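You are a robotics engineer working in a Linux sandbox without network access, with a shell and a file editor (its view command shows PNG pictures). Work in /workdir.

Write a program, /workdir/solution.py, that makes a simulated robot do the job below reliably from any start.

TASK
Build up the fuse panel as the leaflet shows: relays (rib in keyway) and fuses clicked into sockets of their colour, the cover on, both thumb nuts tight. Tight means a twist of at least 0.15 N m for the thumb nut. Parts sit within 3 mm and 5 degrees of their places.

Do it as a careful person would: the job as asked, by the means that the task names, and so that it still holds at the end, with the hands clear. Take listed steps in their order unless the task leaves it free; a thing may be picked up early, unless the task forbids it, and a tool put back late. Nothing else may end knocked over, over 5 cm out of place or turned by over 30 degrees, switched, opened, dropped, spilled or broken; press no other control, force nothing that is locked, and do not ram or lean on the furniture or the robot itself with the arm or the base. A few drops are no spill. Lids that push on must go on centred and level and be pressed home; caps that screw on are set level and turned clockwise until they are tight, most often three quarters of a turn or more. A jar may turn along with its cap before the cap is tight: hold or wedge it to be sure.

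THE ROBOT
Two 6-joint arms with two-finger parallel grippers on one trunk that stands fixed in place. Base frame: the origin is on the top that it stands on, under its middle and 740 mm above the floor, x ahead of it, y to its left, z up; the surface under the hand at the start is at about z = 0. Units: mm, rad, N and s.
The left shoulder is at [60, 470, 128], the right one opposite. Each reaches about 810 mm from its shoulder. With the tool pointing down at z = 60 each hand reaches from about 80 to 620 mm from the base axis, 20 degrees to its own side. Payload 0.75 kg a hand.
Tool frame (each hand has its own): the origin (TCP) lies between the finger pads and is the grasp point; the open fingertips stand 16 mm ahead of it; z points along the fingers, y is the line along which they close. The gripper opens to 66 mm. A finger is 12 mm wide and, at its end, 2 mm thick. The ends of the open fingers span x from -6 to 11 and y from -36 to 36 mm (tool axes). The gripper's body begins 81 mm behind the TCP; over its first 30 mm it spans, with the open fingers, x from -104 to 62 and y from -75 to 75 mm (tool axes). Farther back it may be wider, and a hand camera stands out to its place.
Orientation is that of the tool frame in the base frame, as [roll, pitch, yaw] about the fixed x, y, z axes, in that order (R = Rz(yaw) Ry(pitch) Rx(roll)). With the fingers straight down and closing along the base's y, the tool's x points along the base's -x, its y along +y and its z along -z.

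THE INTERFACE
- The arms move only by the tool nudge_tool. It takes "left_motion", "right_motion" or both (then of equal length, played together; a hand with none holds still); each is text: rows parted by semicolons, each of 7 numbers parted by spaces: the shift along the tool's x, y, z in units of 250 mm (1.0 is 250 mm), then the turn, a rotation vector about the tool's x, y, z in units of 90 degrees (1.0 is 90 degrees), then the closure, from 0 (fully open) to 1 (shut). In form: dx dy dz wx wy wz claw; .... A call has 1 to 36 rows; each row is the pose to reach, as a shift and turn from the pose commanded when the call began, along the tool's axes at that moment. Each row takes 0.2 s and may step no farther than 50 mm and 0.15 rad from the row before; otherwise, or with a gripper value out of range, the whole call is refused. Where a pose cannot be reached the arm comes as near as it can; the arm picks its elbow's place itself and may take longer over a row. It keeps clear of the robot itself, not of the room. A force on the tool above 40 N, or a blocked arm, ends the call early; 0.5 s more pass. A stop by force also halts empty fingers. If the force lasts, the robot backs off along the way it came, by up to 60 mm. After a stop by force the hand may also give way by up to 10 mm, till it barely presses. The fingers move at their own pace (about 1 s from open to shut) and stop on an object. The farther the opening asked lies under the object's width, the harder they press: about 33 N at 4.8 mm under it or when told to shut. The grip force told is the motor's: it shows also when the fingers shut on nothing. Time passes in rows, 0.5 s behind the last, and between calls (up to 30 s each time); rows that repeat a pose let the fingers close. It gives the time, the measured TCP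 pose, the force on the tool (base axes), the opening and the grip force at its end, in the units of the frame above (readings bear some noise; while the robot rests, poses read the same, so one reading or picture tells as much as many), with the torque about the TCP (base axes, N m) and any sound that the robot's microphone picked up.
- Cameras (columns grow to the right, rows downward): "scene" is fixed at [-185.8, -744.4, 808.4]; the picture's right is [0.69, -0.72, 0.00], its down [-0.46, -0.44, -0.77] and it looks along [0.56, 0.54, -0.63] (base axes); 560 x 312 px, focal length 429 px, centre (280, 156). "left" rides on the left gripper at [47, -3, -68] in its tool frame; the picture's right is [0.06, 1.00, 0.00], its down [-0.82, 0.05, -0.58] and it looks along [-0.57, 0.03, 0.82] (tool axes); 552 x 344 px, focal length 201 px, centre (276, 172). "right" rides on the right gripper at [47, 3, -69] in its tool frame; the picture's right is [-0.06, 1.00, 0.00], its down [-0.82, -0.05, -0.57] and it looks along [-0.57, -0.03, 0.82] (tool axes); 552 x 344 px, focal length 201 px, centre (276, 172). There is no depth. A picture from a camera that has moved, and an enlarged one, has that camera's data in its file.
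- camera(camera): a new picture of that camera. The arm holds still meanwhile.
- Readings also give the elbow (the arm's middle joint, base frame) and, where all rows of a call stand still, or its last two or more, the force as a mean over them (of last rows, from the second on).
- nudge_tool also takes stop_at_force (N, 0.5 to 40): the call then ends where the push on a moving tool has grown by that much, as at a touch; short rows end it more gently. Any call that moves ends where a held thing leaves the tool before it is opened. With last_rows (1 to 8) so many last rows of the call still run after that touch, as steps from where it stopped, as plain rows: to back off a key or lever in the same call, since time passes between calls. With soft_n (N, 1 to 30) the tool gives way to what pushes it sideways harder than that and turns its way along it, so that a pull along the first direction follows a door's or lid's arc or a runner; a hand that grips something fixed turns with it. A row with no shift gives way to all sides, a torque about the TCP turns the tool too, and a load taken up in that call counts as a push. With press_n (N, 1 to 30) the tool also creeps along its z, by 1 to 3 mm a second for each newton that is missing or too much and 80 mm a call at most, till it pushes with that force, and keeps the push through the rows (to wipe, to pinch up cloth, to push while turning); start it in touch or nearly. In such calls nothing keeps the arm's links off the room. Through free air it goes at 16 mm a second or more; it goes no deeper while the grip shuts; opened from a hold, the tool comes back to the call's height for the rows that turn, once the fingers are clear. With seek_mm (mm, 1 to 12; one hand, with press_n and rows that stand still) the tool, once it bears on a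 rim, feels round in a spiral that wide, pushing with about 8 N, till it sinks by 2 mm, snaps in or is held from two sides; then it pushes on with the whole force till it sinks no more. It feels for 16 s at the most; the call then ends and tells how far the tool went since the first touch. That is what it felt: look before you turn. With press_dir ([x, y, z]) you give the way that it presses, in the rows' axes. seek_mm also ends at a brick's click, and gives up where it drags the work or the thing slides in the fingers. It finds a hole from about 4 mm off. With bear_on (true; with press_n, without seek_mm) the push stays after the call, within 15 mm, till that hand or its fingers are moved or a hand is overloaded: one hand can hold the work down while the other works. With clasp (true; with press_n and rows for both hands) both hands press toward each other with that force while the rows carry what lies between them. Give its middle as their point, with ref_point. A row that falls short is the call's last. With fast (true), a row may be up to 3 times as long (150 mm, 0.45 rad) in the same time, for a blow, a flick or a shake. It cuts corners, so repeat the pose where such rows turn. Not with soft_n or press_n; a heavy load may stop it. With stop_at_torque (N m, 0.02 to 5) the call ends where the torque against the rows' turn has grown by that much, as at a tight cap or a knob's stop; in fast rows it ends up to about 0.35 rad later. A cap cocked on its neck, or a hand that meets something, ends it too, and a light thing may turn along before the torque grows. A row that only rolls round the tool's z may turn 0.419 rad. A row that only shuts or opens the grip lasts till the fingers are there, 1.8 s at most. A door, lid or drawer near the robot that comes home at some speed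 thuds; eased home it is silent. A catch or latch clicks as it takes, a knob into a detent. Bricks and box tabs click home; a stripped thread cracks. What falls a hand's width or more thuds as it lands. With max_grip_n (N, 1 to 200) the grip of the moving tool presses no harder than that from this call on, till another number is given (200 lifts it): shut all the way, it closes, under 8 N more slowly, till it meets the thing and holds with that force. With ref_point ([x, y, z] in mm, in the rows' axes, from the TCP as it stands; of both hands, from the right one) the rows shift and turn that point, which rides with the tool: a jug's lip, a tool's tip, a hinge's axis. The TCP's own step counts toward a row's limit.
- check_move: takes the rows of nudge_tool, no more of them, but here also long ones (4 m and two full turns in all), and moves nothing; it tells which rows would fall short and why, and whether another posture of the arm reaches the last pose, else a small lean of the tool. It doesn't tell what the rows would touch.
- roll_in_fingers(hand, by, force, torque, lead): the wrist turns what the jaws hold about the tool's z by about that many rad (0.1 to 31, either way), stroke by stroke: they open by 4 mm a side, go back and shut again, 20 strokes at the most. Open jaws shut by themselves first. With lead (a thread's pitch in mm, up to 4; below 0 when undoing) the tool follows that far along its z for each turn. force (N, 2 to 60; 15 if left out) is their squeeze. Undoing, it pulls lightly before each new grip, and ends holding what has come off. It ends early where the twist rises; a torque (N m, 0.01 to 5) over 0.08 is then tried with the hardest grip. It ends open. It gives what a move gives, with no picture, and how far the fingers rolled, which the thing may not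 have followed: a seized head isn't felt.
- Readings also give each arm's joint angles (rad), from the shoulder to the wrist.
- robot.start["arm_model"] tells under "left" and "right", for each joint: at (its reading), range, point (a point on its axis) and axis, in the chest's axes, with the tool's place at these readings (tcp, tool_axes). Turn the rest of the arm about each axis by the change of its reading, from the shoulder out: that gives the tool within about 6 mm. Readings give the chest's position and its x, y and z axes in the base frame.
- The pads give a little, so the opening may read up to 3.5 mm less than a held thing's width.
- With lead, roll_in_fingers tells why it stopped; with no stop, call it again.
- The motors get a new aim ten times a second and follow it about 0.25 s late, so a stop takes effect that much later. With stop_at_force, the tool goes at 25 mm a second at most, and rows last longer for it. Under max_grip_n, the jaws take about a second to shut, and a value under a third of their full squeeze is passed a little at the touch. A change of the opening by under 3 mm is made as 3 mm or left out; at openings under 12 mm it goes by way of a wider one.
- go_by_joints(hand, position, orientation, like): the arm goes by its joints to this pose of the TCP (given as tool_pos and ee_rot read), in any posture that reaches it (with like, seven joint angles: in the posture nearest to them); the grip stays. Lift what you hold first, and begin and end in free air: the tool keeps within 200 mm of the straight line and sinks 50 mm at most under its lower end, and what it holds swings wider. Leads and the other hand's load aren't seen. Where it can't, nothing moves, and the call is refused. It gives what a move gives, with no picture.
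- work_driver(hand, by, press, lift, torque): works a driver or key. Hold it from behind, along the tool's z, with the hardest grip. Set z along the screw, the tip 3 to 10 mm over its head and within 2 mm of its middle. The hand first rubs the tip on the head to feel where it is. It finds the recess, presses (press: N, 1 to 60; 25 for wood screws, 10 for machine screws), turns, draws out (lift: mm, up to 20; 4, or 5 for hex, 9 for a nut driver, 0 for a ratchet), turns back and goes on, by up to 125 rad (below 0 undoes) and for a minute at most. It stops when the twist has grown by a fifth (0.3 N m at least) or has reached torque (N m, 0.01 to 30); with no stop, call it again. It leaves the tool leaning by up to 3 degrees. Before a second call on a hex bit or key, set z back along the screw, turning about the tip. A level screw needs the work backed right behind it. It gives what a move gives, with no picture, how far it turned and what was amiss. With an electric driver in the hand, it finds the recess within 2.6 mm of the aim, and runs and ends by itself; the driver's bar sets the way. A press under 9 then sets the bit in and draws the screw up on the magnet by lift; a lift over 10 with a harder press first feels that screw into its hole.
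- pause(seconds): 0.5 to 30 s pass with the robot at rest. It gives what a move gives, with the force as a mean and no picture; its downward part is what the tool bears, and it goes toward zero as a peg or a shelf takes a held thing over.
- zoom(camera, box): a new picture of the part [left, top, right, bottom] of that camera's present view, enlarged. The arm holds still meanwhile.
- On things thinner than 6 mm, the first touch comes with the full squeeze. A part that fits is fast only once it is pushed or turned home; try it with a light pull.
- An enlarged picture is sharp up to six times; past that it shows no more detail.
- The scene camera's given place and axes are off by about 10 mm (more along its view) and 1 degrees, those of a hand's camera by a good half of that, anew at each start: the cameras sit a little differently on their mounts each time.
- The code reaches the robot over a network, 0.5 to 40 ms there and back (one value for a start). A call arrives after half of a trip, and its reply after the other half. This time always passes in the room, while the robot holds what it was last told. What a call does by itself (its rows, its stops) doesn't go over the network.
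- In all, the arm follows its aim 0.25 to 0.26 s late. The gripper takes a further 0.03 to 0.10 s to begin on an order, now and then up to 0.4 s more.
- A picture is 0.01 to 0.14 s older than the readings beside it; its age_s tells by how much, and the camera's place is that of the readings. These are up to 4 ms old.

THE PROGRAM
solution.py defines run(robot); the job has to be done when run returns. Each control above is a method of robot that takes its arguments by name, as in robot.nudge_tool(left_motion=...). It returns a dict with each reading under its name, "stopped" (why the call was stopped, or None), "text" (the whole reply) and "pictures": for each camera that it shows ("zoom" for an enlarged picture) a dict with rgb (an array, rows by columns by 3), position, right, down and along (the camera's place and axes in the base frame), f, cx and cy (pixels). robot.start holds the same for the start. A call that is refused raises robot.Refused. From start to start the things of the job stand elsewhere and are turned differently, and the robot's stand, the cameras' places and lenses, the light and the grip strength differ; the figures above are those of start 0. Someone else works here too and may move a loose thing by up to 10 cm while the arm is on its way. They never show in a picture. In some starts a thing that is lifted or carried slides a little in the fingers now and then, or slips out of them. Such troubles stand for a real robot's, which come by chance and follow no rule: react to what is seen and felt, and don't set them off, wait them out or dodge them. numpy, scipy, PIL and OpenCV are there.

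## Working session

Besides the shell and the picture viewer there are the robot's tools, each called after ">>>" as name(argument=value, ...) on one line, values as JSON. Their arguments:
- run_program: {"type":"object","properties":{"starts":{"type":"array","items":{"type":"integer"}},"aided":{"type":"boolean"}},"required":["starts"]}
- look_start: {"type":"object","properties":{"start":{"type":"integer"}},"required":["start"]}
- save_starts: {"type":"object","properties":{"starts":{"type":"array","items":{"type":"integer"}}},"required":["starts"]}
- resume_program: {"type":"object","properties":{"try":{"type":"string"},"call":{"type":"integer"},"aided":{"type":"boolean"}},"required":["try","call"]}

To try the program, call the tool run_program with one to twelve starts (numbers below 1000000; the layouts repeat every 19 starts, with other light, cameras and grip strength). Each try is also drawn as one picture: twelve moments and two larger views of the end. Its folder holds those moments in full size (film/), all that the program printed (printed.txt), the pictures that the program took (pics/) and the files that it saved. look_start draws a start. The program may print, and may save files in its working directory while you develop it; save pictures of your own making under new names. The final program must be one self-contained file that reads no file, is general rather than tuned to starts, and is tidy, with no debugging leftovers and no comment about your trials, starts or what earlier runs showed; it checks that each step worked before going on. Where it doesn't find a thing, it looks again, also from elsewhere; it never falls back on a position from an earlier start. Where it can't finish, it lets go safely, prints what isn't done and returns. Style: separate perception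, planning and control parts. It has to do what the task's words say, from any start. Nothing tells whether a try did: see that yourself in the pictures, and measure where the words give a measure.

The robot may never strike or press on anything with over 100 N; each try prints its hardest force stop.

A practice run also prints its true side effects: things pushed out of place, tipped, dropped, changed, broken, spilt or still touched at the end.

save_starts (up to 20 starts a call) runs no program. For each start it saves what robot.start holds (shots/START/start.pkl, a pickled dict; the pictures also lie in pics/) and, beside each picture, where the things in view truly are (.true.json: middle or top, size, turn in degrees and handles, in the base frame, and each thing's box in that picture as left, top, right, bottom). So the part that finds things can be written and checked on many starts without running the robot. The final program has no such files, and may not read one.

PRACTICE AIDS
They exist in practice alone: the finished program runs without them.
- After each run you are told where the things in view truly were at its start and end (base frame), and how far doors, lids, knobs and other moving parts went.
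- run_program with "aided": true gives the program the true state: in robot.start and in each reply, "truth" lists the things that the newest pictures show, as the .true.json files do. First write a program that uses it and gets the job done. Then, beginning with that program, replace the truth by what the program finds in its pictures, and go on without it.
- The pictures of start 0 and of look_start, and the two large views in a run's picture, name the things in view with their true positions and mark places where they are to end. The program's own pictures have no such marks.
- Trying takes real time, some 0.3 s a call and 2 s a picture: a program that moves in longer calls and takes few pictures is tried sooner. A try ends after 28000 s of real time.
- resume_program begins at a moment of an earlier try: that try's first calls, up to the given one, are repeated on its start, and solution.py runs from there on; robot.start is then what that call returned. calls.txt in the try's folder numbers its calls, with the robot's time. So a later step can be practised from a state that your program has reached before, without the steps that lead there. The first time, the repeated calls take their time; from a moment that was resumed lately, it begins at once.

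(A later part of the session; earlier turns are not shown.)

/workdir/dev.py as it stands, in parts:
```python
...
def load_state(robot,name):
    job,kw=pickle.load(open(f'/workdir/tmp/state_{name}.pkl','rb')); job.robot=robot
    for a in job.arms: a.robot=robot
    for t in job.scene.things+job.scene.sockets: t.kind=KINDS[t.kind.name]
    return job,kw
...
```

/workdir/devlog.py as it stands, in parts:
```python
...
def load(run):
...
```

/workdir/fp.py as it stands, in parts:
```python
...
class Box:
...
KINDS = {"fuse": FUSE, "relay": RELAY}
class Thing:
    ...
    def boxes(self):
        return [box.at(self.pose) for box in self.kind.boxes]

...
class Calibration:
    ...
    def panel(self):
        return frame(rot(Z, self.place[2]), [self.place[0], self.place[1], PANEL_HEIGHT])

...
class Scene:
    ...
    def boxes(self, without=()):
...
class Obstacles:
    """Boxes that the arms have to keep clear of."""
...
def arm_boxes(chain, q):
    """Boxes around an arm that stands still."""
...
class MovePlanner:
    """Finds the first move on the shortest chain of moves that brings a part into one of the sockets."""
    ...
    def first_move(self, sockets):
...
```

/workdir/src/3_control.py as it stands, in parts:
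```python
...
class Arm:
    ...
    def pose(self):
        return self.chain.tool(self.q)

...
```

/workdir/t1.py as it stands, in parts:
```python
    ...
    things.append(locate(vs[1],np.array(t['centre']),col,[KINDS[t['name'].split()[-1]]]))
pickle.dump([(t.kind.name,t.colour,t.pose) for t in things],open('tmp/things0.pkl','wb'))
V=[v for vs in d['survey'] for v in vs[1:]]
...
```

```bash
cd /workdir; cat src/4_perception.py
```

```text
# ======================================================================================
# Perception
# ======================================================================================

def camera_frame(picture):
    U, _, V = np.linalg.svd(np.column_stack([picture["right"], picture["down"], picture["along"]]))
    return frame(U @ V, picture["position"])


def chroma(rgb):
    return (rgb + 2) / (rgb.sum(-1, keepdims=True) + 6)


def table_gains(rgb):
    """Channel gains that give the green table top its reference hue."""
    rgb = rgb.astype(np.float32)
    shares = chroma(rgb)
    red, green, blue = np.moveaxis(shares, -1, 0)
    table = (green > red + 0.04) & (green > blue) & (red > 0.22) & (rgb.sum(-1) > 200)
    if table.sum() < 500:
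        return np.ones(3, np.float32)
    return (TABLE_SHARES / np.median(shares[table], 0)).astype(np.float32)


def ramp(value, zero, one):
    return np.clip((value - zero) / (one - zero), 0, 1)


def tint(rgb):
    """Hue and saturation as the angle and the length of a complex number."""
    red, green, blue = np.moveaxis(chroma(rgb) - GREY_SHARES, -1, 0)
    return (red - green) * np.float32(0.707) + (red + green - 2 * blue) * np.complex64(0.408j)


def greyness(rgb):
    """1 for grey or white pixels, 0 for the table top and for coloured ones."""
    t = tint(rgb)
    return ramp(-t.real, 0.04, 0.018) * ramp(abs(t), 0.09, 0.05)


def likeness(rgb, colour):
    """How well each pixel matches a colour, from 0 to 1."""
    if colour == "white":
        return greyness(rgb) * ramp(rgb.min(-1), 70, 120)
    if colour == "dark":
        return np.maximum(greyness(rgb) * ramp(rgb.max(-1), 110, 70), ramp(rgb.max(-1), 55, 35))
    hue, least, tolerance = HUES[colour]
    t = tint(rgb) * np.complex64(np.exp(-1j * deg(hue)))
    return (ramp(t.real, 0.65 * least, 1.35 * least) * ramp(rgb.max(-1), 20, 40)
            * ramp(abs(np.angle(t, deg=True)), tolerance + 5, tolerance - 5))


def sample(image, uv):
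    uv = uv.astype(np.float32)
    return cv2.remap(image, uv[..., 0], uv[..., 1], cv2.INTER_LINEAR, borderMode=cv2.BORDER_REPLICATE)


class View:
    """A colour-balanced picture and the pinhole camera that took it."""

    def __init__(self, picture, pose, gains):
        self.rgb = picture["rgb"].astype(np.float32) * gains
        self.f = picture["f"]
        self.centre = np.array([picture["cx"], picture["cy"]]) - 0.5
        self.size = np.array(self.rgb.shape[1::-1])
        self.pose = pose
        self.clear = np.ones(self.rgb.shape[:2], np.float32)

    @property
    def eye(self):
        return self.pose[:3, 3]

    def depth(self, points):
        return (points - self.eye) @ self.pose[:3, 2]

    def pixels(self, points):
        local = apply(inv(self.pose), points)
        return self.centre + self.f * local[..., :2] / np.maximum(local[..., 2:], 1e-3)

    def holds(self, uv, border=0):
        return ((uv >= border) & (uv <= self.size - 1 - border)).all(-1)

    def rays(self, uv):
        slope = (np.asarray(uv, float) - self.centre) / self.f
        return np.concatenate([slope, np.ones_like(slope[..., :1])], -1) @ self.pose[:3, :3].T

    def on_level(self, uv, height):
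        rays = self.rays(uv)
        return self.eye + rays * (height - self.eye[2]) / np.minimum(rays[..., 2:], -1e-3)

    def paint(self, image, corners, value):
        """Fill the silhouette of a convex solid."""
        corners = corners[self.depth(corners) > 5]
        if len(corners) > 2:
            hull = cv2.convexHull(np.round(np.clip(self.pixels(corners), -1e4, 1e4) * 16).astype(np.int32))
            cv2.fillConvexPoly(image, hull, value, cv2.LINE_8, 4)

    def hide(self, corners):
        """Leave out of account what a convex solid covers."""
        self.paint(self.clear, corners, 0)

    def hide_fingers(self):
        sections = finger_sections(self.width)
        for side, (a, b) in itertools.product((-1, 1), zip(sections, sections[1:])):
            self.hide(apply(self.tool, np.vstack([a, b]) * [1, side, 1]))

    def spotlight(self, point, radius, cell):
        """The surroundings of a point as a camera turned toward it would see them, at cell mm a pixel."""
        spot = copy.copy(self)
        toward = (point - self.eye) / norm(point - self.eye)
        across = np.cross(self.pose[:3, 1], toward)
        across /= norm(across)
        spot.pose = frame(np.column_stack([across, np.cross(toward, across), toward]), self.eye)
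        half = int(radius / cell)
        spot.f, spot.centre, spot.size = norm(point - self.eye) / cell, np.array([half, half]), np.full(2, 2 * half + 1)
        uv = self.pixels(self.eye + spot.rays(np.stack(np.meshgrid(*map(np.arange, spot.size)), -1)))
        shrink = int(self.f / spot.f) | 1
        spot.rgb = sample(cv2.blur(self.rgb, (shrink, shrink)), uv)
        spot.clear = sample(self.clear, uv) * self.holds(uv)
        return spot

    def box_around(self, points, margin):
        """The part of the picture, of the picture's own shape, that holds the points."""
        uv = np.atleast_2d(self.pixels(points))
        pad = margin * self.f / max(np.mean(self.depth(points)), 20)
        low, high = np.clip(uv.min(0) - pad, 0, self.size), np.clip(uv.max(0) + pad, 0, self.size)
        span = self.size * np.clip(((high - low) / self.size).max(), 1 / 6, 1)
        corner = np.clip((low + high - span) / 2, 0, self.size - span)
        return [float(v) for v in (*corner, *(corner + span))]


# ---- fitting an outline to the edges in pictures

def find_steps(image, uv, outward, reach):
    """Along each outward normal: the offset and the height of the nearest strong fall in the image."""
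    span = int(np.ceil(reach.max())) + 3
    t = np.arange(-span, span + 1.0)
    along = outward[:, None, ::-1] * [1, -1]
    line = uv[:, None] + t[None, :, None] * outward[:, None]
    profile = sum(sample(image, line + side * along) for side in (-1.2, 0, 1.2)) / 3
    fall = (profile[:, :-4] + 2 * profile[:, 1:-3] - 2 * profile[:, 3:-1] - profile[:, 4:]) / 3
    t = t[2:-2]
    peak = np.zeros(fall.shape, bool)
    peak[:, 1:-1] = (fall[:, 1:-1] >= fall[:, :-2]) & (fall[:, 1:-1] > fall[:, 2:])
    merit = fall * peak * np.exp(-0.5 * (t / reach[:, None]) ** 2) * (abs(t) <= reach[:, None])
    best, rows = np.clip(merit.argmax(1), 1, len(t) - 2), np.arange(len(uv))
    a, b, c = fall[rows, best - 1], fall[rows, best], fall[rows, best + 1]
    offset = t[best] + np.clip(0.5 * (a - c) / np.minimum(a - 2 * b + c, -1e-6), -0.5, 0.5)
    return offset, np.where(merit[rows, best] > 0, b, 0)


def edge_planes(view, image, pose, outline, reach, least):
    """Matches outline points to edges. Gives the points, their planes through the eye, and how many were tried."""
    points, tangents, outward = outline
    placed = apply(pose, points)
    uv = view.pixels(placed)
    along = view.pixels(apply(pose, points + 0.1 * tangents)) - uv
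    normal = along[:, ::-1] * [1, -1] / (norm(along)[:, None] + 1e-9)
    out = view.pixels(apply(pose, points + 0.1 * outward)) - uv
    normal *= np.where((out * normal).sum(1) < 0, -1, 1)[:, None]
    seen = view.holds(uv, 3) & (view.depth(placed) > 20) & (sample(view.clear, uv[None])[0] > 0.9)
    if not seen.any():
        return np.zeros((0, 3)), np.zeros((0, 4)), 0
    points, uv, normal = points[seen], uv[seen], normal[seen]
    offset, height = find_steps(image, uv, normal, np.clip(reach * view.f / view.depth(placed[seen]), 2, 60))
    edge = uv + offset[:, None] * normal
    planes = np.c_[normal, -((edge - view.centre) * normal).sum(1) / view.f] @ view.pose[:3, :3].T
    planes /= norm(planes)[:, None]
    found = height > least
    return points[found], np.c_[planes, -planes @ view.eye][found], int(seen.sum())


class Fit:
    """The pose near `guess` at which an outline lies on the edges of one or more pictures.

    layers are pairs of a view and an image whose value falls outward across the outline;
    outline(view, pose) gives points, tangents and outward directions in the thing's frame;
    prior is the information that holds the pose at the guess.
    """

    def __init__(self, layers, outline, guess, reaches, prior, least):
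        pose = guess.copy()
        for reach in reaches:
            found = [edge_planes(view, image, pose, outline(view, pose), reach, least) for view, image in layers]
            points, planes = np.vstack([f[0] for f in found]), np.vstack([f[1] for f in found])
            for round_ in range(4):
                miss = (apply(pose, points) * planes[:, :3]).sum(1) + planes[:, 3]
                local = planes[:, :3] @ pose[:3, :3]
                J = np.c_[local, np.cross(points, local)]
                scale = max(0.15, reach / 2 / (1 + round_))
                weight = 1 / (1 + (miss / scale) ** 2) ** 2 / max(scale, 0.3) ** 2
                self.information = (J * weight[:, None]).T @ J
                pull = J.T @ (weight * miss) + prior @ untwist(inv(guess) @ pose)
                pose = pose @ twist(-np.linalg.solve(self.information + prior, pull))
        self.pose = pose
        self.matched = int((abs(miss) < max(0.4, 0.6 * reaches[-1])).sum())
        self.share = self.matched / max(sum(f[2] for f in found), 1)


# ---- things of a known shape

def silhouette(corners, step=1.5):
    """The outline function of a convex solid."""
    def outline(view, pose):
        ring = corners[cv2.convexHull(view.pixels(apply(pose, corners)).astype(np.float32), returnPoints=False)[:, 0]]
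        rows = []
        for a, b in zip(ring, np.roll(ring, 1, 0)):
            count = int(norm(b - a) / step)
            rows += [(a + (b - a) * (k + 0.5) / count, b - a) for k in range(count)]
        points, tangents = (np.array(column) for column in zip(*rows))
        return points, tangents / norm(tangents)[:, None], (points - corners.mean(0)) / 10
    return outline


def evidence(view, colour):
    """Per pixel: how like the body's colour, metal and something dark it is, and whether it counts."""
    maps = [likeness(view.rgb, colour), greyness(view.rgb), likeness(view.rgb, "dark"), np.ones_like(view.clear)]
    return (np.stack(maps, -1) * view.clear[..., None]).astype(np.float32)


# Rows: elsewhere, body, metal, dark trimming, around the metal, around the body.
TEMPLATE_WEIGHTS = np.float32([[0, 0, 0, 0], [1, 0, 0, -0.45], [0, 0.7, 0, -0.3], [0, 0, 1.5, -0.6],
                               [-0.3, -0.25, 0, 0], [-0.7, 0, 0, 0]])


def template(view, kind, pose, rim):
    """Per pixel, what the evidence counts if the thing is at that pose."""
    label = np.zeros(view.size[::-1], np.uint8)
    eye = apply(inv(pose), view.eye)
    front = [(eye - box.pose[:3, 3]) @ outward > -abs(box.half @ outward) for box, _, outward in kind.trimmings]
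    for layer in (False, None, True):
        if layer is None:
            view.paint(label, apply(pose, kind.body), 1)
        for (box, look, _), in_front in zip(kind.trimmings, front):
            if layer is not None and in_front == layer:
                view.paint(label, apply(pose, box.corners()), 2 if look == "metal" else 3)
    brush = np.ones((2 * rim + 1,) * 2, np.uint8)
    for inside, around in ((2, 4), (1, 5)):
        label[(cv2.dilate(np.uint8(label == inside), brush) > 0) & (label == 0)] = around
    return TEMPLATE_WEIGHTS[label]


def level_prior(pose, height, tilt):
    """Information that holds a thing at its height and level, each within the given spread."""
    up = pose[2, :3]
    prior = np.eye(6) * 1e-3
    prior[:3, :3] += np.outer(up, up) / height ** 2
    prior[3:, 3:] += (np.eye(3) - np.outer(up, up)) / tilt ** 2
    return prior


def fit_thing(views, thing, prior, reaches=(3, 1.5, 0.8)):
    layers = [(view, cv2.GaussianBlur(likeness(view.rgb, thing.colour), (0, 0), 0.8)) for view in views]
    return Fit(layers, silhouette(thing.kind.body), thing.pose, reaches, prior, 0.2)


def agreement(view, thing, cell=0.5):
    """The area (mm2) that speaks for the thing at its pose, and its share of the most there could be."""
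    spot = view.spotlight(thing.place, thing.kind.radius + 5, cell)
    weights = template(spot, thing.kind, thing.pose, int(2.5 / cell))
    seen = (weights * evidence(spot, thing.colour)).sum()
    return seen * cell ** 2, seen / max(np.maximum(weights.sum(-1), 0).sum(), 1)


def locate(view, point, colour, kinds, leeway=16.0):
    """The thing of that colour and of one of the kinds that best explains the view near a point."""
    found = []
    for kind in kinds:
        spot = view.spotlight(point, kind.radius + 5 + leeway, 1.0)
        small = view.spotlight(point, kind.radius + 5, 1.0)
        maps = evidence(spot, colour)
        for R, height, usual in kind.rests:
            middle = spot.on_level(spot.centre, height)
            best = []
            for yaw in np.arange(0, kind.period if abs(R[2, 2]) > 0.9 else 2 * np.pi, min(kind.period, deg(15))):
                pose = frame(rot(Z, yaw) @ R, middle)
                match = cv2.matchTemplate(maps, template(small, kind, pose, 3), cv2.TM_CCORR)
                _, score, _, corner = cv2.minMaxLoc(match)
                best.append((score, frame(pose[:3, :3], spot.on_level(small.centre + corner, height))))
            for score, pose in sorted(best, key=lambda one: -one[0])[:3 if usual else 1]:
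                found.append((score * (1 if usual else 0.93), usual, Thing(kind, colour, pose)))
    winner, most = None, 0.0
    for _, usual, thing in sorted(found, key=lambda one: -one[0])[:5]:
        spot = view.spotlight(thing.place, thing.kind.radius + 12, 0.33)
        thing.pose = fit_thing([spot], thing, level_prior(thing.pose, 0.15, 0.01), (4, 2, 1)).pose
        area, thing.score = agreement(view, thing)
        if area * (1 if usual else 0.95) > most:
            winner, most = thing, area * (1 if usual else 0.95)
    return winner


# ---- the panel

def label_outline():
    rows = []
    for socket in all_sockets():
        a, b = socket.label_half
        for side in (-1, 1):
            rows += [(socket.label + [side * a, u * b, 0], Y, side * X) for u in np.linspace(-0.85, 0.85, 8)]
            rows += [(socket.label + [u * a, side * b, 0], X, side * Y) for u in np.linspace(-0.6, 0.6, 4)]
    return tuple(np.array(column) for column in zip(*rows))


LABEL_OUTLINE = label_outline()


def search_panel(view, guess, span, turns):
    """A rough pose of the panel, from the pattern of its coloured labels within span of the guess."""
    cell, sockets = 2.0, all_sockets()
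    half = np.array([160, 160]) + span
    grid = np.stack(np.meshgrid(*[np.arange(-h, h + 1, cell) for h in half], [0], indexing="ij"), -1)[:, :, 0]
    uv = view.pixels(apply(guess, grid))
    flat = sample(view.rgb, uv) * view.holds(uv)[..., None]
    maps = {}
    for colour in {socket.colour for socket in sockets}:
        patch = cv2.blur(likeness(flat, colour), (13, 4))
        maps[colour] = patch - np.maximum(np.roll(patch, 6, 0), np.roll(patch, -6, 0))
    labels, n = np.array([socket.label for socket in sockets]), int(span / cell)
    best, cells = -np.inf, None
    for turn, scale in itertools.product(turns, (0.85, 0.92, 1.0, 1.08, 1.16)):
        index = np.round((scale * (labels @ rot(Z, turn).T)[:, :2] + half) / cell).astype(int)
        score = sum(maps[s.colour][i - n:i + n + 1, j - n:j + n + 1] for (i, j), s in zip(index, sockets))
        if score.max() > best:
            best, cells = score.max(), index + np.unravel_index(score.argmax(), score.shape) - n
    model, seen = [], []
    for (i, j), socket in zip(cells, sockets):
        window = np.s_[max(i - 4, 0):i + 5, max(j - 6, 0):j + 7]
        patch = maps[socket.colour][window]
        if patch.max() > 0.2:
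            weight = np.clip(patch - 0.7 * patch.max(), 0, None)[..., None]
            model.append(socket.label)
            seen.append(view.pixels(apply(guess, (weight * grid[window]).sum((0, 1)) / weight.sum())))
    if len(model) < 6:
        return None
    model, seen = np.array(model), np.array(seen)
    size = view.depth(guess[:3, 3]) / view.f

    def miss(v):
        off = (view.pixels(apply(guess @ twist(v), model)) - seen) * size
        return np.r_[off.ravel(), v * [0.005, 0.005, 0.1, 15, 15, 3]]

    start = np.r_[(cells * cell - half - labels[:, :2]).mean(0), 0, 0, 0, 0]
    return guess @ twist(least_squares(miss, start, loss="soft_l1").x)


def fit_labels(views, guess, reaches):
    layers = [(view, np.minimum(2 * view.rgb.max(2) - view.rgb.min(2), 255)) for view in views]
    return Fit(layers, lambda view, pose: LABEL_OUTLINE, guess, reaches, np.eye(6) * 1e-4, 25)


def fingertip_outline(width):
    """The edges of both fingertips that stand out in the hand camera's picture."""
    upper, lower = np.array([8.16, width / 2 + 0.2, 16.0]), np.array([-2.0, width / 2 + 0.3, 16.07])
    outer, inner = np.array([0.207, 0.421, -1]), np.array([-0.419, 0.133, -1])
    rows = [(upper + 1.75 * Y + back * outer, outer, X) for back in range(2, 19, 2)]
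    rows += [(lower + back * inner, inner, -Y) for back in range(2, 19, 2)]
    rows += [(upper + share * (lower - upper), X, -Y) for share in np.linspace(0.2, 0.8, 6)]
    return tuple(np.vstack([column, np.array(column) * [1, -1, 1]]) for column in zip(*rows))


def fit_fingertips(view):
    """Where the tool's frame shows in a view of the open fingers."""
    outline, image = fingertip_outline(view.width), -np.sqrt(view.rgb.mean(2))
    prior = np.diag([0.003] * 3 + [1e4] * 3)
    fits = [Fit([(view, image)], lambda view, pose: outline, view.tool @ frame(p=np.array(shift)), (6, 4, 2, 1, 0.6), prior, 1.0)
            for shift in [(0, 0, 0), (-6, 0, 8), (6, 0, -8), (-10, 0, 15), (0, 7, 0), (0, -7, 0), (6, 0, 4), (-6, 0, -4)]]
    return max(fits, key=lambda fit: fit.matched)


class Calibration:
    """Solves for both arms' joint offsets and camera mounts, and the panel's place.

    It is fed with fits of the panel's labels and of the fingertips.
    """

    SPREAD = np.r_[[0.04] * 6, [7.0] * 3, [0.012] * 3]
    NOISE = np.diag(np.r_[[0.3] * 3, [0.0015] * 3] ** 2)

    def __init__(self, arms):
        self.arms, self.records = list(arms), []
        self.place, self.has_panel = np.zeros(3), False

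    @property
    def panel(self):
        return frame(rot(Z, self.place[2]), [self.place[0], self.place[1], PANEL_HEIGHT])

    def add(self, arm, view, fit, of_panel=True):
        if of_panel and not self.has_panel:
            self.place = np.r_[fit.pose[:2, 3], np.arctan2(fit.pose[1, 0], fit.pose[0, 0])]
            self.has_panel = True
        spread = 8 * np.linalg.inv(fit.information + np.eye(6) * 1e-4) + self.NOISE
        self.records.append((arm, view.read, inv(view.pose) @ fit.pose, np.linalg.inv(spread), of_panel))
        for patience in (3000, 300, 30, 12):
            self.improve(patience)

    def improve(self, patience):
        """One Gauss-Newton step; records that miss by much more than patience (chi square) count little."""
        state = np.r_[self.place, *[np.r_[arm.offsets, arm.mount_error] for arm in self.arms]]
        prior = np.r_[0, 0, 0, np.tile(self.SPREAD ** -2, len(self.arms))]
        normal, pull = np.diag(prior + 1e-9), prior * state
        for arm, read, seen, information, of_panel in self.records:
            points, axes, tool = arm.chain.links(read + arm.offsets)
            camera = tool @ arm.mount @ twist(arm.mount_error)
            target = self.panel if of_panel else tool
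            miss = untwist(inv(camera @ seen) @ target)
            own, R, origin = camera[:3, :3].T, target[:3, :3], target[:3, 3]
            J = np.zeros((len(state), 6))
            first = 3 + 12 * self.arms.index(arm)
            if of_panel:
                J[0, :3], J[1, :3], J[2, 3:] = X, Y, Z
                J[first:first + 6] = -np.c_[np.cross(axes, origin - points), axes]
            J[first + 6:first + 12] = -np.vstack([np.c_[own, 0 * own], np.c_[np.cross(own, origin - camera[:3, 3]), own]])
            J = np.c_[J[:, :3] @ R, J[:, 3:] @ R]
            weight = information / (1 + miss @ information @ miss / patience)
            normal, pull = normal + J @ weight @ J.T, pull + J @ weight @ miss
        state -= np.linalg.solve(normal, pull)
        self.place = state[:3]
        for k, arm in enumerate(self.arms):
            arm.offsets, arm.mount_error = state[3 + 12 * k:9 + 12 * k], state[9 + 12 * k:15 + 12 * k]
```

```bash
cd /workdir; cat src/5_scene.py src/6_planning.py src/7_moves.py src/8_job.py; cat dev.py; cat solution.py; cat build.py
```

```text
class Scene:
    def __init__(self):
        self.panel=None; self.things=[]; self.sockets=all_sockets(); self.extra=[]
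    def boxes(self, without=()):
        if not self.things:
            x=400 if self.panel is None else self.panel[0,3]+180
            return robot_boxes()+[Box((x,-330,0),(700,250,300)),Box((0,-700,0),(700,700,60))]
        boxes=robot_boxes()+[b.at(self.panel) for b in PANEL_BOXES]+self.extra
        boxes+=[s.kind.boxes[0].at(s.seats(self.panel)[0]) for s in self.sockets if s.filled and s not in without]
        return boxes+[b for t in self.things if t not in without for b in t.boxes()]


# ======================================================================================
# Planning
# ======================================================================================

class Obstacles:
    """Boxes that the arms have to keep clear of."""

    def __init__(self, boxes):
        self.boxes = list(boxes)
        self.turns = np.array([box.pose[:3, :3] for box in self.boxes], np.float32)
        self.centres = np.array([box.pose[:3, 3] for box in self.boxes], np.float32)
        self.halves = np.array([box.half for box in self.boxes], np.float32)
        self.extents = np.einsum("bij,bj->bi", abs(self.turns), self.halves)

    def clearance(self, points, radii=0.0, limit=30.0):
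        """The least distance from the balls to a box, at most limit; negative if they overlap."""
        reach = np.max(radii) + limit
        near = ((self.centres + self.extents > points.min(0) - reach)
                & (self.centres - self.extents < points.max(0) + reach)).all(1)
        if not near.any():
            return limit
        local = (points.astype(np.float32) - self.centres[near, None]) @ self.turns[near]
        beyond = abs(local) - self.halves[near, None]
        distance = norm(np.maximum(beyond, 0)) + np.minimum(beyond.max(2), 0)
        return min(float((distance - radii).min()), limit)


def arm_balls(chain, q):
    """Balls that cover the forearm and the wrist."""
    points = chain.links(q)[0]
    return points[2] + np.linspace(0, 1, 8)[:, None] * (points[3] - points[2]), 45.0


def room(chain, q, obstacles, hand, limit=30.0):
    """Clearance of the hand (points and radii) and the forearm from the obstacles and the table."""
    points, radii = apply(chain.tool(q), hand[0]), hand[1]
    return min(obstacles.clearance(points, radii, limit), float((points[:, 2] - radii).min()) + 1.0,
               obstacles.clearance(*arm_balls(chain, q), limit))


def route(chain, start, goal, obstacles, hand, wanted=22.0):
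    """Joint angles to pass through from start to goal, or None. Tight ends may stay as tight as they are."""
    ends = [(chain.tool(q)[:3, 3], min(room(chain, q, obstacles, hand), wanted) - 2) for q in (start, goal)]

    def free(a, b):
        count = int(np.sum(abs(b - a) * [650, 650, 500, 220, 220, 110]) / 25) + 1
        for k in sorted(range(1, count), key=lambda k: -(k & -k)):
            q = a + (b - a) * k / count
            at = chain.tool(q)[:3, 3]
            needed = min(wanted, *(tight + 0.1 * norm(at - end) for end, tight in ends))
            if room(chain, q, obstacles, hand) < needed:
                return False
        return True

    def raised(q, height):
        lifted = chain.joints(shifted(chain.tool(q), height * Z))
        if chain.slack(lifted) > 0 and abs(lifted - q).max() < 1:
            return lifted
        return np.clip(q - np.array([0, height / 450, 0, 0, 0, 0]), chain.LOW, chain.HIGH)

    paths = [[goal]]
    for height in (50, 110, 190, 280):
        a, b = raised(start, height), raised(goal, height)
        paths += [[a, b, goal]]
    chance = np.random.default_rng(0)
    for height in (30, 80, 160) * 25:
        a, b = raised(start, height), raised(goal, height)
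        folded = np.array([chance.uniform(-0.8, 0.1), chance.uniform(0.9, 1.9)])
        c, d = a + chance.uniform(0, 0.5) * (b - a), b + chance.uniform(0, 0.5) * (a - b)
        c[1:3] = d[1:3] = folded
        paths += [[a, c, d, b, goal]]
    for path in paths:
        if all(free(a, b) for a, b in zip([start] + path, path)):
            return path
    return None


def looking_at(arm, point, distance, heading, lean=0.0, aside=0.0):
    """The tool's pose that shows a point in the clear part of the picture, above the fingertips.

    With lean and aside zero the camera sees the point from straight above; heading turns the
    hand about the vertical.
    """
    R = rot(Z, heading) @ DOWN @ rot(X, aside) @ rot(Y, lean + deg(10))
    sight = np.array([-np.sin(deg(10)), 0, np.cos(deg(10))])
    return frame(R, np.asarray(point, float) - R @ (arm.mount[:3, 3] + distance * sight))


def arm_boxes(chain, q):
    """Boxes around an arm that stands still."""
    points, _, tool = chain.links(q)
    boxes = [Box((-110, -78, -230), (68, 78, 18), tool)]
    for a, b in ((points[0], points[2]), (points[2], points[3])):
        along = (b - a) / norm(b - a)
        across = rot(Z, q[0]) @ Y
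        pose = frame(np.column_stack([np.cross(across, along), across, along]), a)
        boxes.append(Box((-60, -50, -40), (60, 50, norm(b - a) + 40), pose))
    return boxes


def calibration_poses(arm, panel, obstacles, count=11):
    """Views of the panel's labels in postures that differ as much as possible."""
    chance, hand, found = np.random.default_rng(1), hand_points(66), []
    for _ in range(500):
        target = apply(panel, [-20, arm.sign * chance.uniform(-10, 50), 0])
        pose = looking_at(arm, target, chance.uniform(170, 300), chance.uniform(-np.pi, np.pi),
                          deg(chance.uniform(-35, 28)), deg(chance.uniform(-22, 22)))
        q = arm.chain.joints(pose)
        if arm.chain.slack(q) > 0.05 and room(arm.chain, q, obstacles, hand) >= 30:
            found.append((q * [2, 2, 2, 1, 1.5, 0.6], pose))
    chosen = found[:1]
    while 0 < len(chosen) < min(count, len(found)):
        chosen.append(max(found, key=lambda one: min(norm(one[0] - other[0]) for other in chosen)))
    return [pose for _, pose in sorted(chosen, key=lambda one: one[0][5])]


# ---- how to take a part and where to bring it

HOVER = 42.0
TIP = np.array([3.1, 0.0, 16.0])


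class Hold:
    """A way to hold a part: the fingers close along `axis` and come in at `angle` from the part's top."""

    def __init__(self, kind, axis, angle):
        self.kind, self.axis, self.angle = kind, axis, angle
        self.width = max(abs(box.corners() @ axis).max() for box in kind.boxes) + abs(axis) @ kind.size / 2
        approach, side = rot(axis, angle) @ -Z, np.cross(Z, axis)
        deepest = abs(side) @ kind.size / 2 - 1.3 - 5.1 * abs(np.cos(angle))
        sideways = min(2.5 * abs(np.sin(angle)), deepest if abs(np.sin(angle)) > 0.3 else 0)
        tip = side * np.sign(approach @ side) * sideways + Z * np.clip(3.5 * np.cos(angle), -1, 2.8)
        if kind is RELAY:
            tip += 1.5 * abs(axis[0]) * X
        R = np.column_stack([np.cross(axis, approach), axis, approach])
        self.tool = frame(R, tip - R @ TIP)


def all_holds(kind):
    angles = (0, 15, 28, 35, 41, 47, 55, 70, 90, 110, 135)
    return [Hold(kind, axis, deg(angle)) for axis in (X, -X, Y, -Y)
            for angle in sorted({sign * angle for angle in angles for sign in (-1, 1)})]


HOLDS = {kind: all_holds(kind) for kind in (FUSE, RELAY)}


def access(arm, tool, obstacles, widths):
    """The widest of the openings with which the hand can come down to a pose, and its clearance; or None."""
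    if tool[2, 2] > -0.5:
        return None
    low, high = arm.chain.joints(tool), arm.chain.joints(shifted(tool, HOVER * Z))
    slack = min(arm.chain.slack(low), arm.chain.slack(high))
    if slack < 0 or abs(high - low).max() > 0.5:
        return None
    for width in widths:
        hand = hand_points(width)
        clear = room(arm.chain, low, obstacles, hand, 8.0)
        if clear > 0 and room(arm.chain, high, obstacles, hand, 8.0) > 3:
            return width, min(clear, obstacles.clearance(apply(tool, hand[0]), hand[1], 8.0), 2 + 40 * slack)
    return None


class Move:
    """Take a part with an arm and a hold, and bring it to a pose: a seat in `socket`, or else a place on the table."""

    def __init__(self, arm, hold, opening, goal, socket, cost):
        self.arm, self.hold, self.opening, self.goal, self.socket, self.cost = arm, hold, opening, goal, socket, cost


class MovePlanner:
    """Finds the first move on the shortest chain of moves that brings a part into one of the sockets."""

    def __init__(self, part, obstacles, panel, shunned):
        self.part, self.obstacles, self.panel = part, obstacles, panel
        self.options = [(arm, hold) for arm in obstacles for hold in HOLDS[part.kind]]
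        self.shunned = shunned

    def on_table(self, pose, option):
        """Opening and cost of using an option on the part at a pose on the table, or None."""
        arm, hold = option
        tool = pose @ hold.tool
        if abs(tool[2, 1]) > 0.35:
            return None
        found = access(arm, tool, self.obstacles[arm], hold.width + np.array([14, 9, 5]))
        if found is None:
            return None
        return found[0], (hold.width + 14 - found[0]) / 6 + 1 / (0.5 + found[1]) + max(0, tool[2, 2] + 0.65) * 8

    def in_socket(self, seat, option):
        arm, hold = option
        if abs(hold.angle) > deg(50):
            return None
        found = access(arm, seat @ hold.tool, self.obstacles[arm], [hold.width + 3])
        return None if found is None else 1 / (0.5 + found[1]) + abs(hold.angle)

    def resting_poses(self):
        """Poses on free patches of the table, the roomiest patches first."""
        obstacles = next(iter(self.obstacles.values()))
        grid = [np.array([x, y, 10.0]) for x in range(90, 500, 20) for y in range(-330, 460, 20)]
        rated = [(obstacles.clearance(spot[None], 0, 70) - norm(spot - self.panel[:3, 3]) / 25, k) for k, spot in enumerate(grid)]
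        spots = []
        for _, k in sorted(rated, reverse=True):
            if obstacles.clearance(grid[k][None], 0, 70) > 36 and all(norm(grid[k] - spot) > 55 for spot in spots):
                spots.append(grid[k])
        kind = self.part.kind
        rests = [(R, height, 0) for R, height, usual in kind.rests if usual]
        rests += [(rot(Y, -np.pi / 2), 4.5, 0)] if kind is FUSE else [(UP, 24, 3)]
        return [(frame(rot(Z, yaw) @ R, [spot[0], spot[1], height]), cost + rank / 8)
                for rank, spot in enumerate(spots[:16]) for R, height, cost in rests for yaw in deg(np.arange(0, 360, 30))]

    def first_move(self, sockets):
        takes = {option: self.on_table(self.part.pose, option) for option in self.options if option not in self.shunned}
        takes = {option: take for option, take in takes.items() if take}
        if not takes:
            return None
        ends = {}
        for socket, option in itertools.product(sockets, self.options):
            for seat in socket.seats(self.panel):
                cost = self.in_socket(seat, option)
                if cost is not None and (option not in ends or cost < ends[option][0]):
                    ends[option] = (cost, seat, socket)
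        poses = None
        for _ in range(3):
            moves = [Move(*option, takes[option][0], *ends[option][1:], takes[option][1] + ends[option][0])
                     for option in takes if option in ends]
            if moves:
                return min(moves, key=lambda move: move.cost)
            poses = poses or self.resting_poses()
            ends = self.step_back(ends, poses, takes) or self.step_back(ends, poses, self.options)
        return None

    def step_back(self, ends, poses, options):
        """For each option that can lay the part down where one of `ends` can take it on: cost and pose."""
        best = sorted(ends, key=lambda option: ends[option][0])[:14]
        onward = []
        for pose, cost in poses:
            takes = [(self.on_table(pose, option), option) for option in best]
            costs = [take[1] + ends[option][0] for take, option in takes if take]
            if costs:
                onward.append((cost + min(costs) - 0.1 * len(costs), pose))
        earlier = {}
        for cost, pose in sorted(onward, key=lambda one: one[0]):
            for option in options:
                if option not in earlier and (put := self.on_table(pose, option)):
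                    earlier[option] = (cost + put[1], pose, None)
        return earlier


# ======================================================================================
# The job
# ======================================================================================

class Job:
    def __init__(self, robot):
        self.robot = robot
        self.arms = [Arm(robot, "left"), Arm(robot, "right")]
        self.calibration = Calibration(self.arms)
        self.scene = Scene()
        self.busy = None

    # ---- getting about

    def obstacles(self, arm, without=()):
        """What the arm has to keep clear of, once the other one is parked."""
        other = self.arms[1 - self.arms.index(arm)]
        return Obstacles(self.scene.boxes(without) + arm_boxes(other.chain, other.home if other is self.busy else other.q))

    def travel(self, arm, q, load=None, without=()):
        """Take the arm to joint angles by a free route; the other arm is parked first."""
        if self.busy is not arm:
            if self.busy is not None:
                self.park(self.busy)
            self.busy = arm
        for _ in range(3):
            path = route(arm.chain, arm.q, q, self.obstacles(arm, without), hand_points(arm.width, load))
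            if path is None:
                raise Trouble("no free way for the arm")
            if not arm.aim_known:
                arm.resync()
            if arm.follow(path):
                return
        raise Trouble("the arm was held up")

    def park(self, arm):
        self.busy = arm
        self.travel(arm, arm.home)
        self.busy = None

    def look_from(self, arm, poses, clearance=25):
        """Go to the first of the poses that is in reach and clear; False if there is none."""
        obstacles, hand = self.obstacles(arm), hand_points(arm.width)
        for pose in poses:
            q = arm.chain.joints(pose)
            if arm.chain.slack(q) > 0 and room(arm.chain, q, obstacles, hand) >= clearance:
                self.travel(arm, q)
                arm.wait()
                return True
        return False

    # ---- calibration

    def read_fingertips(self, arm):
        view = arm.view(apply(arm.pose, fingertip_outline(arm.width)[0]), 14, hide_fingers=False)
        fit = fit_fingertips(view)
        if fit.share > 0.8:
            self.calibration.add(arm, view, fit, of_panel=False)
        return fit.share > 0.8

    def read_labels(self, arm):
        """Fit the panel in the arm's present view and feed the calibration; False if it does not show."""
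        if self.scene.panel is None:
            view = arm.view()
            guess = search_panel(view, frame(p=view.on_level(view.size * [0.5, 0.2], PANEL_HEIGHT)), 200, deg(np.arange(-24, 25, 4)))
        else:
            view = arm.view(apply(self.scene.panel, LABEL_OUTLINE[0]), 15)
            guess = search_panel(view, self.scene.panel, 60, deg(np.arange(-9, 10, 3)))
        if guess is None:
            return False
        fit = fit_labels([view], guess, (4, 3, 1.5, 1, 0.6))
        if fit.matched < 160 or fit.share < 0.5:
            return False
        self.calibration.add(arm, view, fit)
        self.scene.panel = self.calibration.panel
        return True

    def find_panel(self):
        for x, y in ((260, -20), (260, -170), (260, 130), (160, -20), (360, -20)):
            for arm in reversed(self.arms):
                poses = [looking_at(arm, [x, y, PANEL_HEIGHT], far, -arm.sign * deg(turn), aside=arm.sign * deg(side))
                         for far, turn, side in itertools.product((270, 230), (0, 40, 80), (0, 15, 30))]
                if self.look_from(arm, poses) and self.read_labels(arm):
                    return
        raise Trouble("the panel was not found")

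    def calibrate(self):
        for arm in self.arms:
            arm.resync()
        for arm in reversed(self.arms):
            self.park(arm)
        self.find_panel()
        for arm in reversed(self.arms):
            labels, fingertips = 0, 0
            for pose in calibration_poses(arm, self.scene.panel, self.obstacles(arm)):
                labels += self.look_from(arm, [pose]) and self.read_labels(arm)
                if labels > 3 and fingertips < 2:
                    fingertips += self.read_fingertips(arm)
            if labels < 5:
                raise Trouble(f"the {arm.side} camera could not be calibrated")
from fp import *
import json,glob,pickle,sys,os,time
np.set_printoptions(suppress=True,linewidth=200,precision=2,legacy='1.25')
def pic(path):
    d=json.load(open(path[:-4]+'.json')); d['rgb']=cv2.imread(path)[:,:,::-1]; return d
def bgr(view,scale=1,gamma=1):
    im=(255*np.clip(view.rgb[:,:,::-1].astype(np.float32)/255,0,1)**gamma).astype(np.uint8)
    return cv2.resize(im,None,fx=scale,fy=scale,interpolation=cv2.INTER_CUBIC if scale>1 else cv2.INTER_AREA)
def dots(im,view,P,col=(0,255,255),r=1):
    s=im.shape[1]/view.size[0]
    for u in (view.pixels(np.atleast_2d(P))+.5)*s-.5:
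        if abs(u).max()<5000: cv2.circle(im,tuple(int(v*16) for v in u),int(16*r),col,-1,cv2.LINE_AA,4)
    return im
def wire(im,view,box,col=(0,255,255)):
    s=im.shape[1]/view.size[0]; C=box.corners()
    if view.depth(C).min()<5: return im
    u=(((view.pixels(C)+.5)*s-.5)*16).astype(int)
    for i in range(8):
        for b in (1,2,4):
            if not i&b: cv2.line(im,tuple(map(int,u[i])),tuple(map(int,u[i|b])),col,1,cv2.LINE_AA,4)
    return im
def text(im,s,y=14): cv2.putText(im,s,(3,y),0,.45,(0,0,0),3); cv2.putText(im,s,(3,y),0,.45,(0,255,255),1); return im
def sheet(ims,cols,out='/workdir/tmp/g.png'):
    H=max(i.shape[0] for i in ims);W=max(i.shape[1] for i in ims)
    ims=[cv2.copyMakeBorder(i,0,H-i.shape[0],0,W-i.shape[1],cv2.BORDER_CONSTANT) for i in ims]
    while len(ims)%cols: ims.append(np.zeros_like(ims[0]))
    cv2.imwrite(out,np.vstack([np.hstack(ims[i:i+cols]) for i in range(0,len(ims),cols)]))
def data(run,s):
    d=pickle.load(open(f'/workdir/runs/{run:03d}_start{s}/data.pkl','rb'))
    for v in [v for vs in d['survey'] for v in vs]+[v for t,vs in d['close'] for v in vs]: v.rgb=v.rgb.astype(np.float32); v.clear=getattr(v,'clear',np.ones(v.rgb.shape[:2],np.float32))
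    return d
def loadlog(d):
    out=[]
    with open(d+'/log.pkl','rb') as f:
        while True:
            try: out.append(pickle.load(f))
            except EOFError: return out
def mosaic(views,xr,yr,z=0,s=1,grid=50,T=np.eye(4),gamma=1):
    x=np.arange(xr[1],xr[0],-1/s); y=np.arange(yr[1],yr[0],-1/s)
    P=apply(T,np.stack(np.broadcast_arrays(x[:,None],y[None,:],z),-1)); out=np.zeros(P.shape,np.float32); best=np.full(P.shape[:2],1e9)
    for v in views:
        uv=v.pixels(P); d=norm(P[...,:2]-v.eye[:2])/v.eye[2]
        ok=v.holds(uv)&(v.depth(P)>10)&(d<best)
        if hasattr(v,'tool'):
            m=np.zeros(v.rgb.shape[:2],np.uint8); F=finger_sections(v.width)
            for sg in (1,-1): cv2.fillConvexPoly(m,cv2.convexHull(v.pixels(apply(v.tool,F[:11].reshape(-1,3)*[1,sg,1])).astype(np.int32)),1)
            ok&=sample(cv2.dilate(m,np.ones((9,9))),uv)==0
        out[ok]=sample(v.rgb,uv)[ok]; best[ok]=d[ok]
    im=(255*np.clip(out/255,0,1)**gamma).astype(np.uint8)[:,:,::-1].copy()
    for t in range(int(np.ceil(xr[0]/grid))*grid,int(xr[1]),grid):
        u=min(int(round((xr[1]-t)*s)),len(x)-1); im[u,::5]=(0,255,255); cv2.putText(im,str(t),(2,u+4),0,.35,(0,255,255))
    for t in range(int(np.ceil(yr[0]/grid))*grid,int(yr[1]),grid):
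        u=min(int(round((yr[1]-t)*s)),len(y)-1); im[::5,u]=(0,255,255); cv2.putText(im,str(t),(u-10,10),0,.35,(0,255,255))
    return im

def show(view,thing,size=40,cell=.35,label=''):
    sp=view.spotlight(thing.place,size,cell); im=bgr(sp)
    for b in thing.boxes(): wire(im,sp,b)
    return text(im,label)
def centre(th):
    C=np.vstack([b.corners() for b in th.kind.boxes]); return apply(th.pose,(C.min(0)+C.max(0))/2)
def save_state(job,name,**kw):
    r=job.robot; job.robot=None
    for a in job.arms: a.robot=None
    pickle.dump((job,kw),open(f'/workdir/tmp/state_{name}.pkl','wb')); job.robot=r
    for a in job.arms: a.robot=r
    print('STATE',name,'t',max(a.reading['time_s'] for a in job.arms))
def load_state(robot,name):
    job,kw=pickle.load(open(f'/workdir/tmp/state_{name}.pkl','rb')); job.robot=robot
    for a in job.arms: a.robot=robot
    for t in job.scene.things+job.scene.sockets: t.kind=KINDS[t.kind.name]
    return job,kw
def dump(name,im): cv2.imwrite(name+'.png',im)
import sys; sys.path.insert(0,'/workdir')
from dev import *
def run(robot):
    job=Job(robot); job.calibrate(); L,R=job.arms; L.wait(); save_state(job,'cal0')
import glob
open('/workdir/fp.py','w').write(''.join(open(f).read() for f in sorted(glob.glob('/workdir/src/[0-9]*.py'))))
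```

View /workdir/start0/pics/000_scene.png

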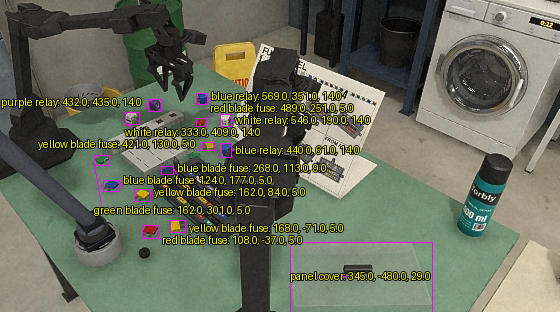

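```bash
cd /workdir; python3 build.py; cat > t3.py <<'E'
from dev import *
job,kw=load_state(None,'cal0')
job.scene.things=[Thing(KINDS[k],c,p) for k,c,p in pickle.load(open('tmp/things0.pkl','rb'))]
job.scene.extra=[Box((217,145,0),(385,265,21)),Box((206,302,0),(466,350,21)),Box((500,-290,0),(700,145,290))]
print(job.scene.panel[:3,3],[ (a.offsets*1000,a.mount_error) for a in job.arms])
for t in job.scene.things:
    t0=time.time()
    obs={}
    for a in job.arms:
        o=job.arms[1-job.arms.index(a)]
        obs[a]=Obstacles(job.scene.boxes([t])+arm_boxes(o.chain,o.home))
    m=MovePlanner(t,obs,job.scene.panel,set()).first_move([s for s in job.scene.sockets if s.kind is t.kind and s.colour==t.colour])
    print(t,t.place,'z',t.pose[:3,2],'x',t.pose[:3,0],'->',None if m is None else (m.arm.side,m.hold.axis,round(np.degrees(m.hold.angle)),m.opening,str(m.socket),m.goal[:3,3],round(m.cost,2)),round(time.time()-t0,1))
E
python3 t3.py
```

```text
[279.37 -48.95  34.  ] [(array([-19.24,   4.57,  -2.44,  49.48, -31.14, -30.2 ]), array([-2.1 ,  2.7 ,  0.2 ,  0.01, -0.  , -0.  ])), (array([-36.64,  -1.66,  -5.81,  80.22,   9.34, -50.26]), array([-0.35,  5.75, -3.57,  0.01,  0.01,  0.  ]))]
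purple relay [437.93 429.56  14.01] z [ 0.23 -0.97  0.  ] x [ 0.97  0.23 -0.  ] -> ('left', array([1., 0., 0.]), -47, 45.0, 'None', array([ 130., -150.,   24.]), 2.55) 1.8
white relay [339.14 416.17  14.  ] z [-0.25  0.97 -0.  ] x [-0.97 -0.25  0.  ] -> ('left', array([1., 0., 0.]), -47, 45.0, 'None', array([  90., -110.,   24.]), 2.5) 1.5
blue relay [580.02 347.51  14.02] z [ 0.93 -0.38 -0.  ] x [ 0.38  0.93 -0.  ] -> None 12.3
green fuse [169.66 296.46   4.52] z [ 0.17 -0.99 -0.  ] x [ 0.  0. -1.] -> None 0.4
red fuse [490.62 246.08   4.48] z [-0.75 -0.66 -0.  ] x [ 0.  0. -1.] -> ('left', array([-0., -1., -0.]), 41, 43.0, 'red fuse in row 2, place 4', array([269.16, -30.34,  44.5 ]), 1.29) 0.2
blue fuse [135.76 180.81   4.53] z [0.95 0.3  0.  ] x [ 0.  0. -1.] -> ('left', array([-0., -1., -0.]), 47, 43.0, 'blue fuse in row 3, place 5', array([231.43,   7.04,  44.5 ]), 1.41) 0.2
yellow fuse [431.96 127.47   4.51] z [ 0.89 -0.46 -0.  ] x [-0. -0. -1.] -> None 0.5
blue fuse [273.76 120.36   4.51] z [-0.05  1.    0.  ] x [-0.  0. -1.] -> None 0.3
yellow fuse [173.7   86.6    4.52] z [0.97 0.24 0.  ] x [ 0.  0. -1.] -> None 0.5
blue relay [448.57  65.14  14.  ] z [ 0.5   0.86 -0.  ] x [-0.86  0.5  -0.01] -> None 13.2
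orange fuse [403.7   -5.55   4.5 ] z [-0.6 -0.8  0. ] x [-0. -0. -1.] -> None 0.3
green fuse [463.46 -26.48   4.49] z [-0.71 -0.71  0.  ] x [-0.  0. -1.] -> None 0.0
yellow fuse [166.82 -65.63   4.52] z [-0.88  0.47  0.  ] x [-0. -0. -1.] -> None 0.5
orange fuse [ 407.23 -108.48    4.48] z [-0.75 -0.66 -0.  ] x [ 0. -0. -1.] -> None 0.3
```

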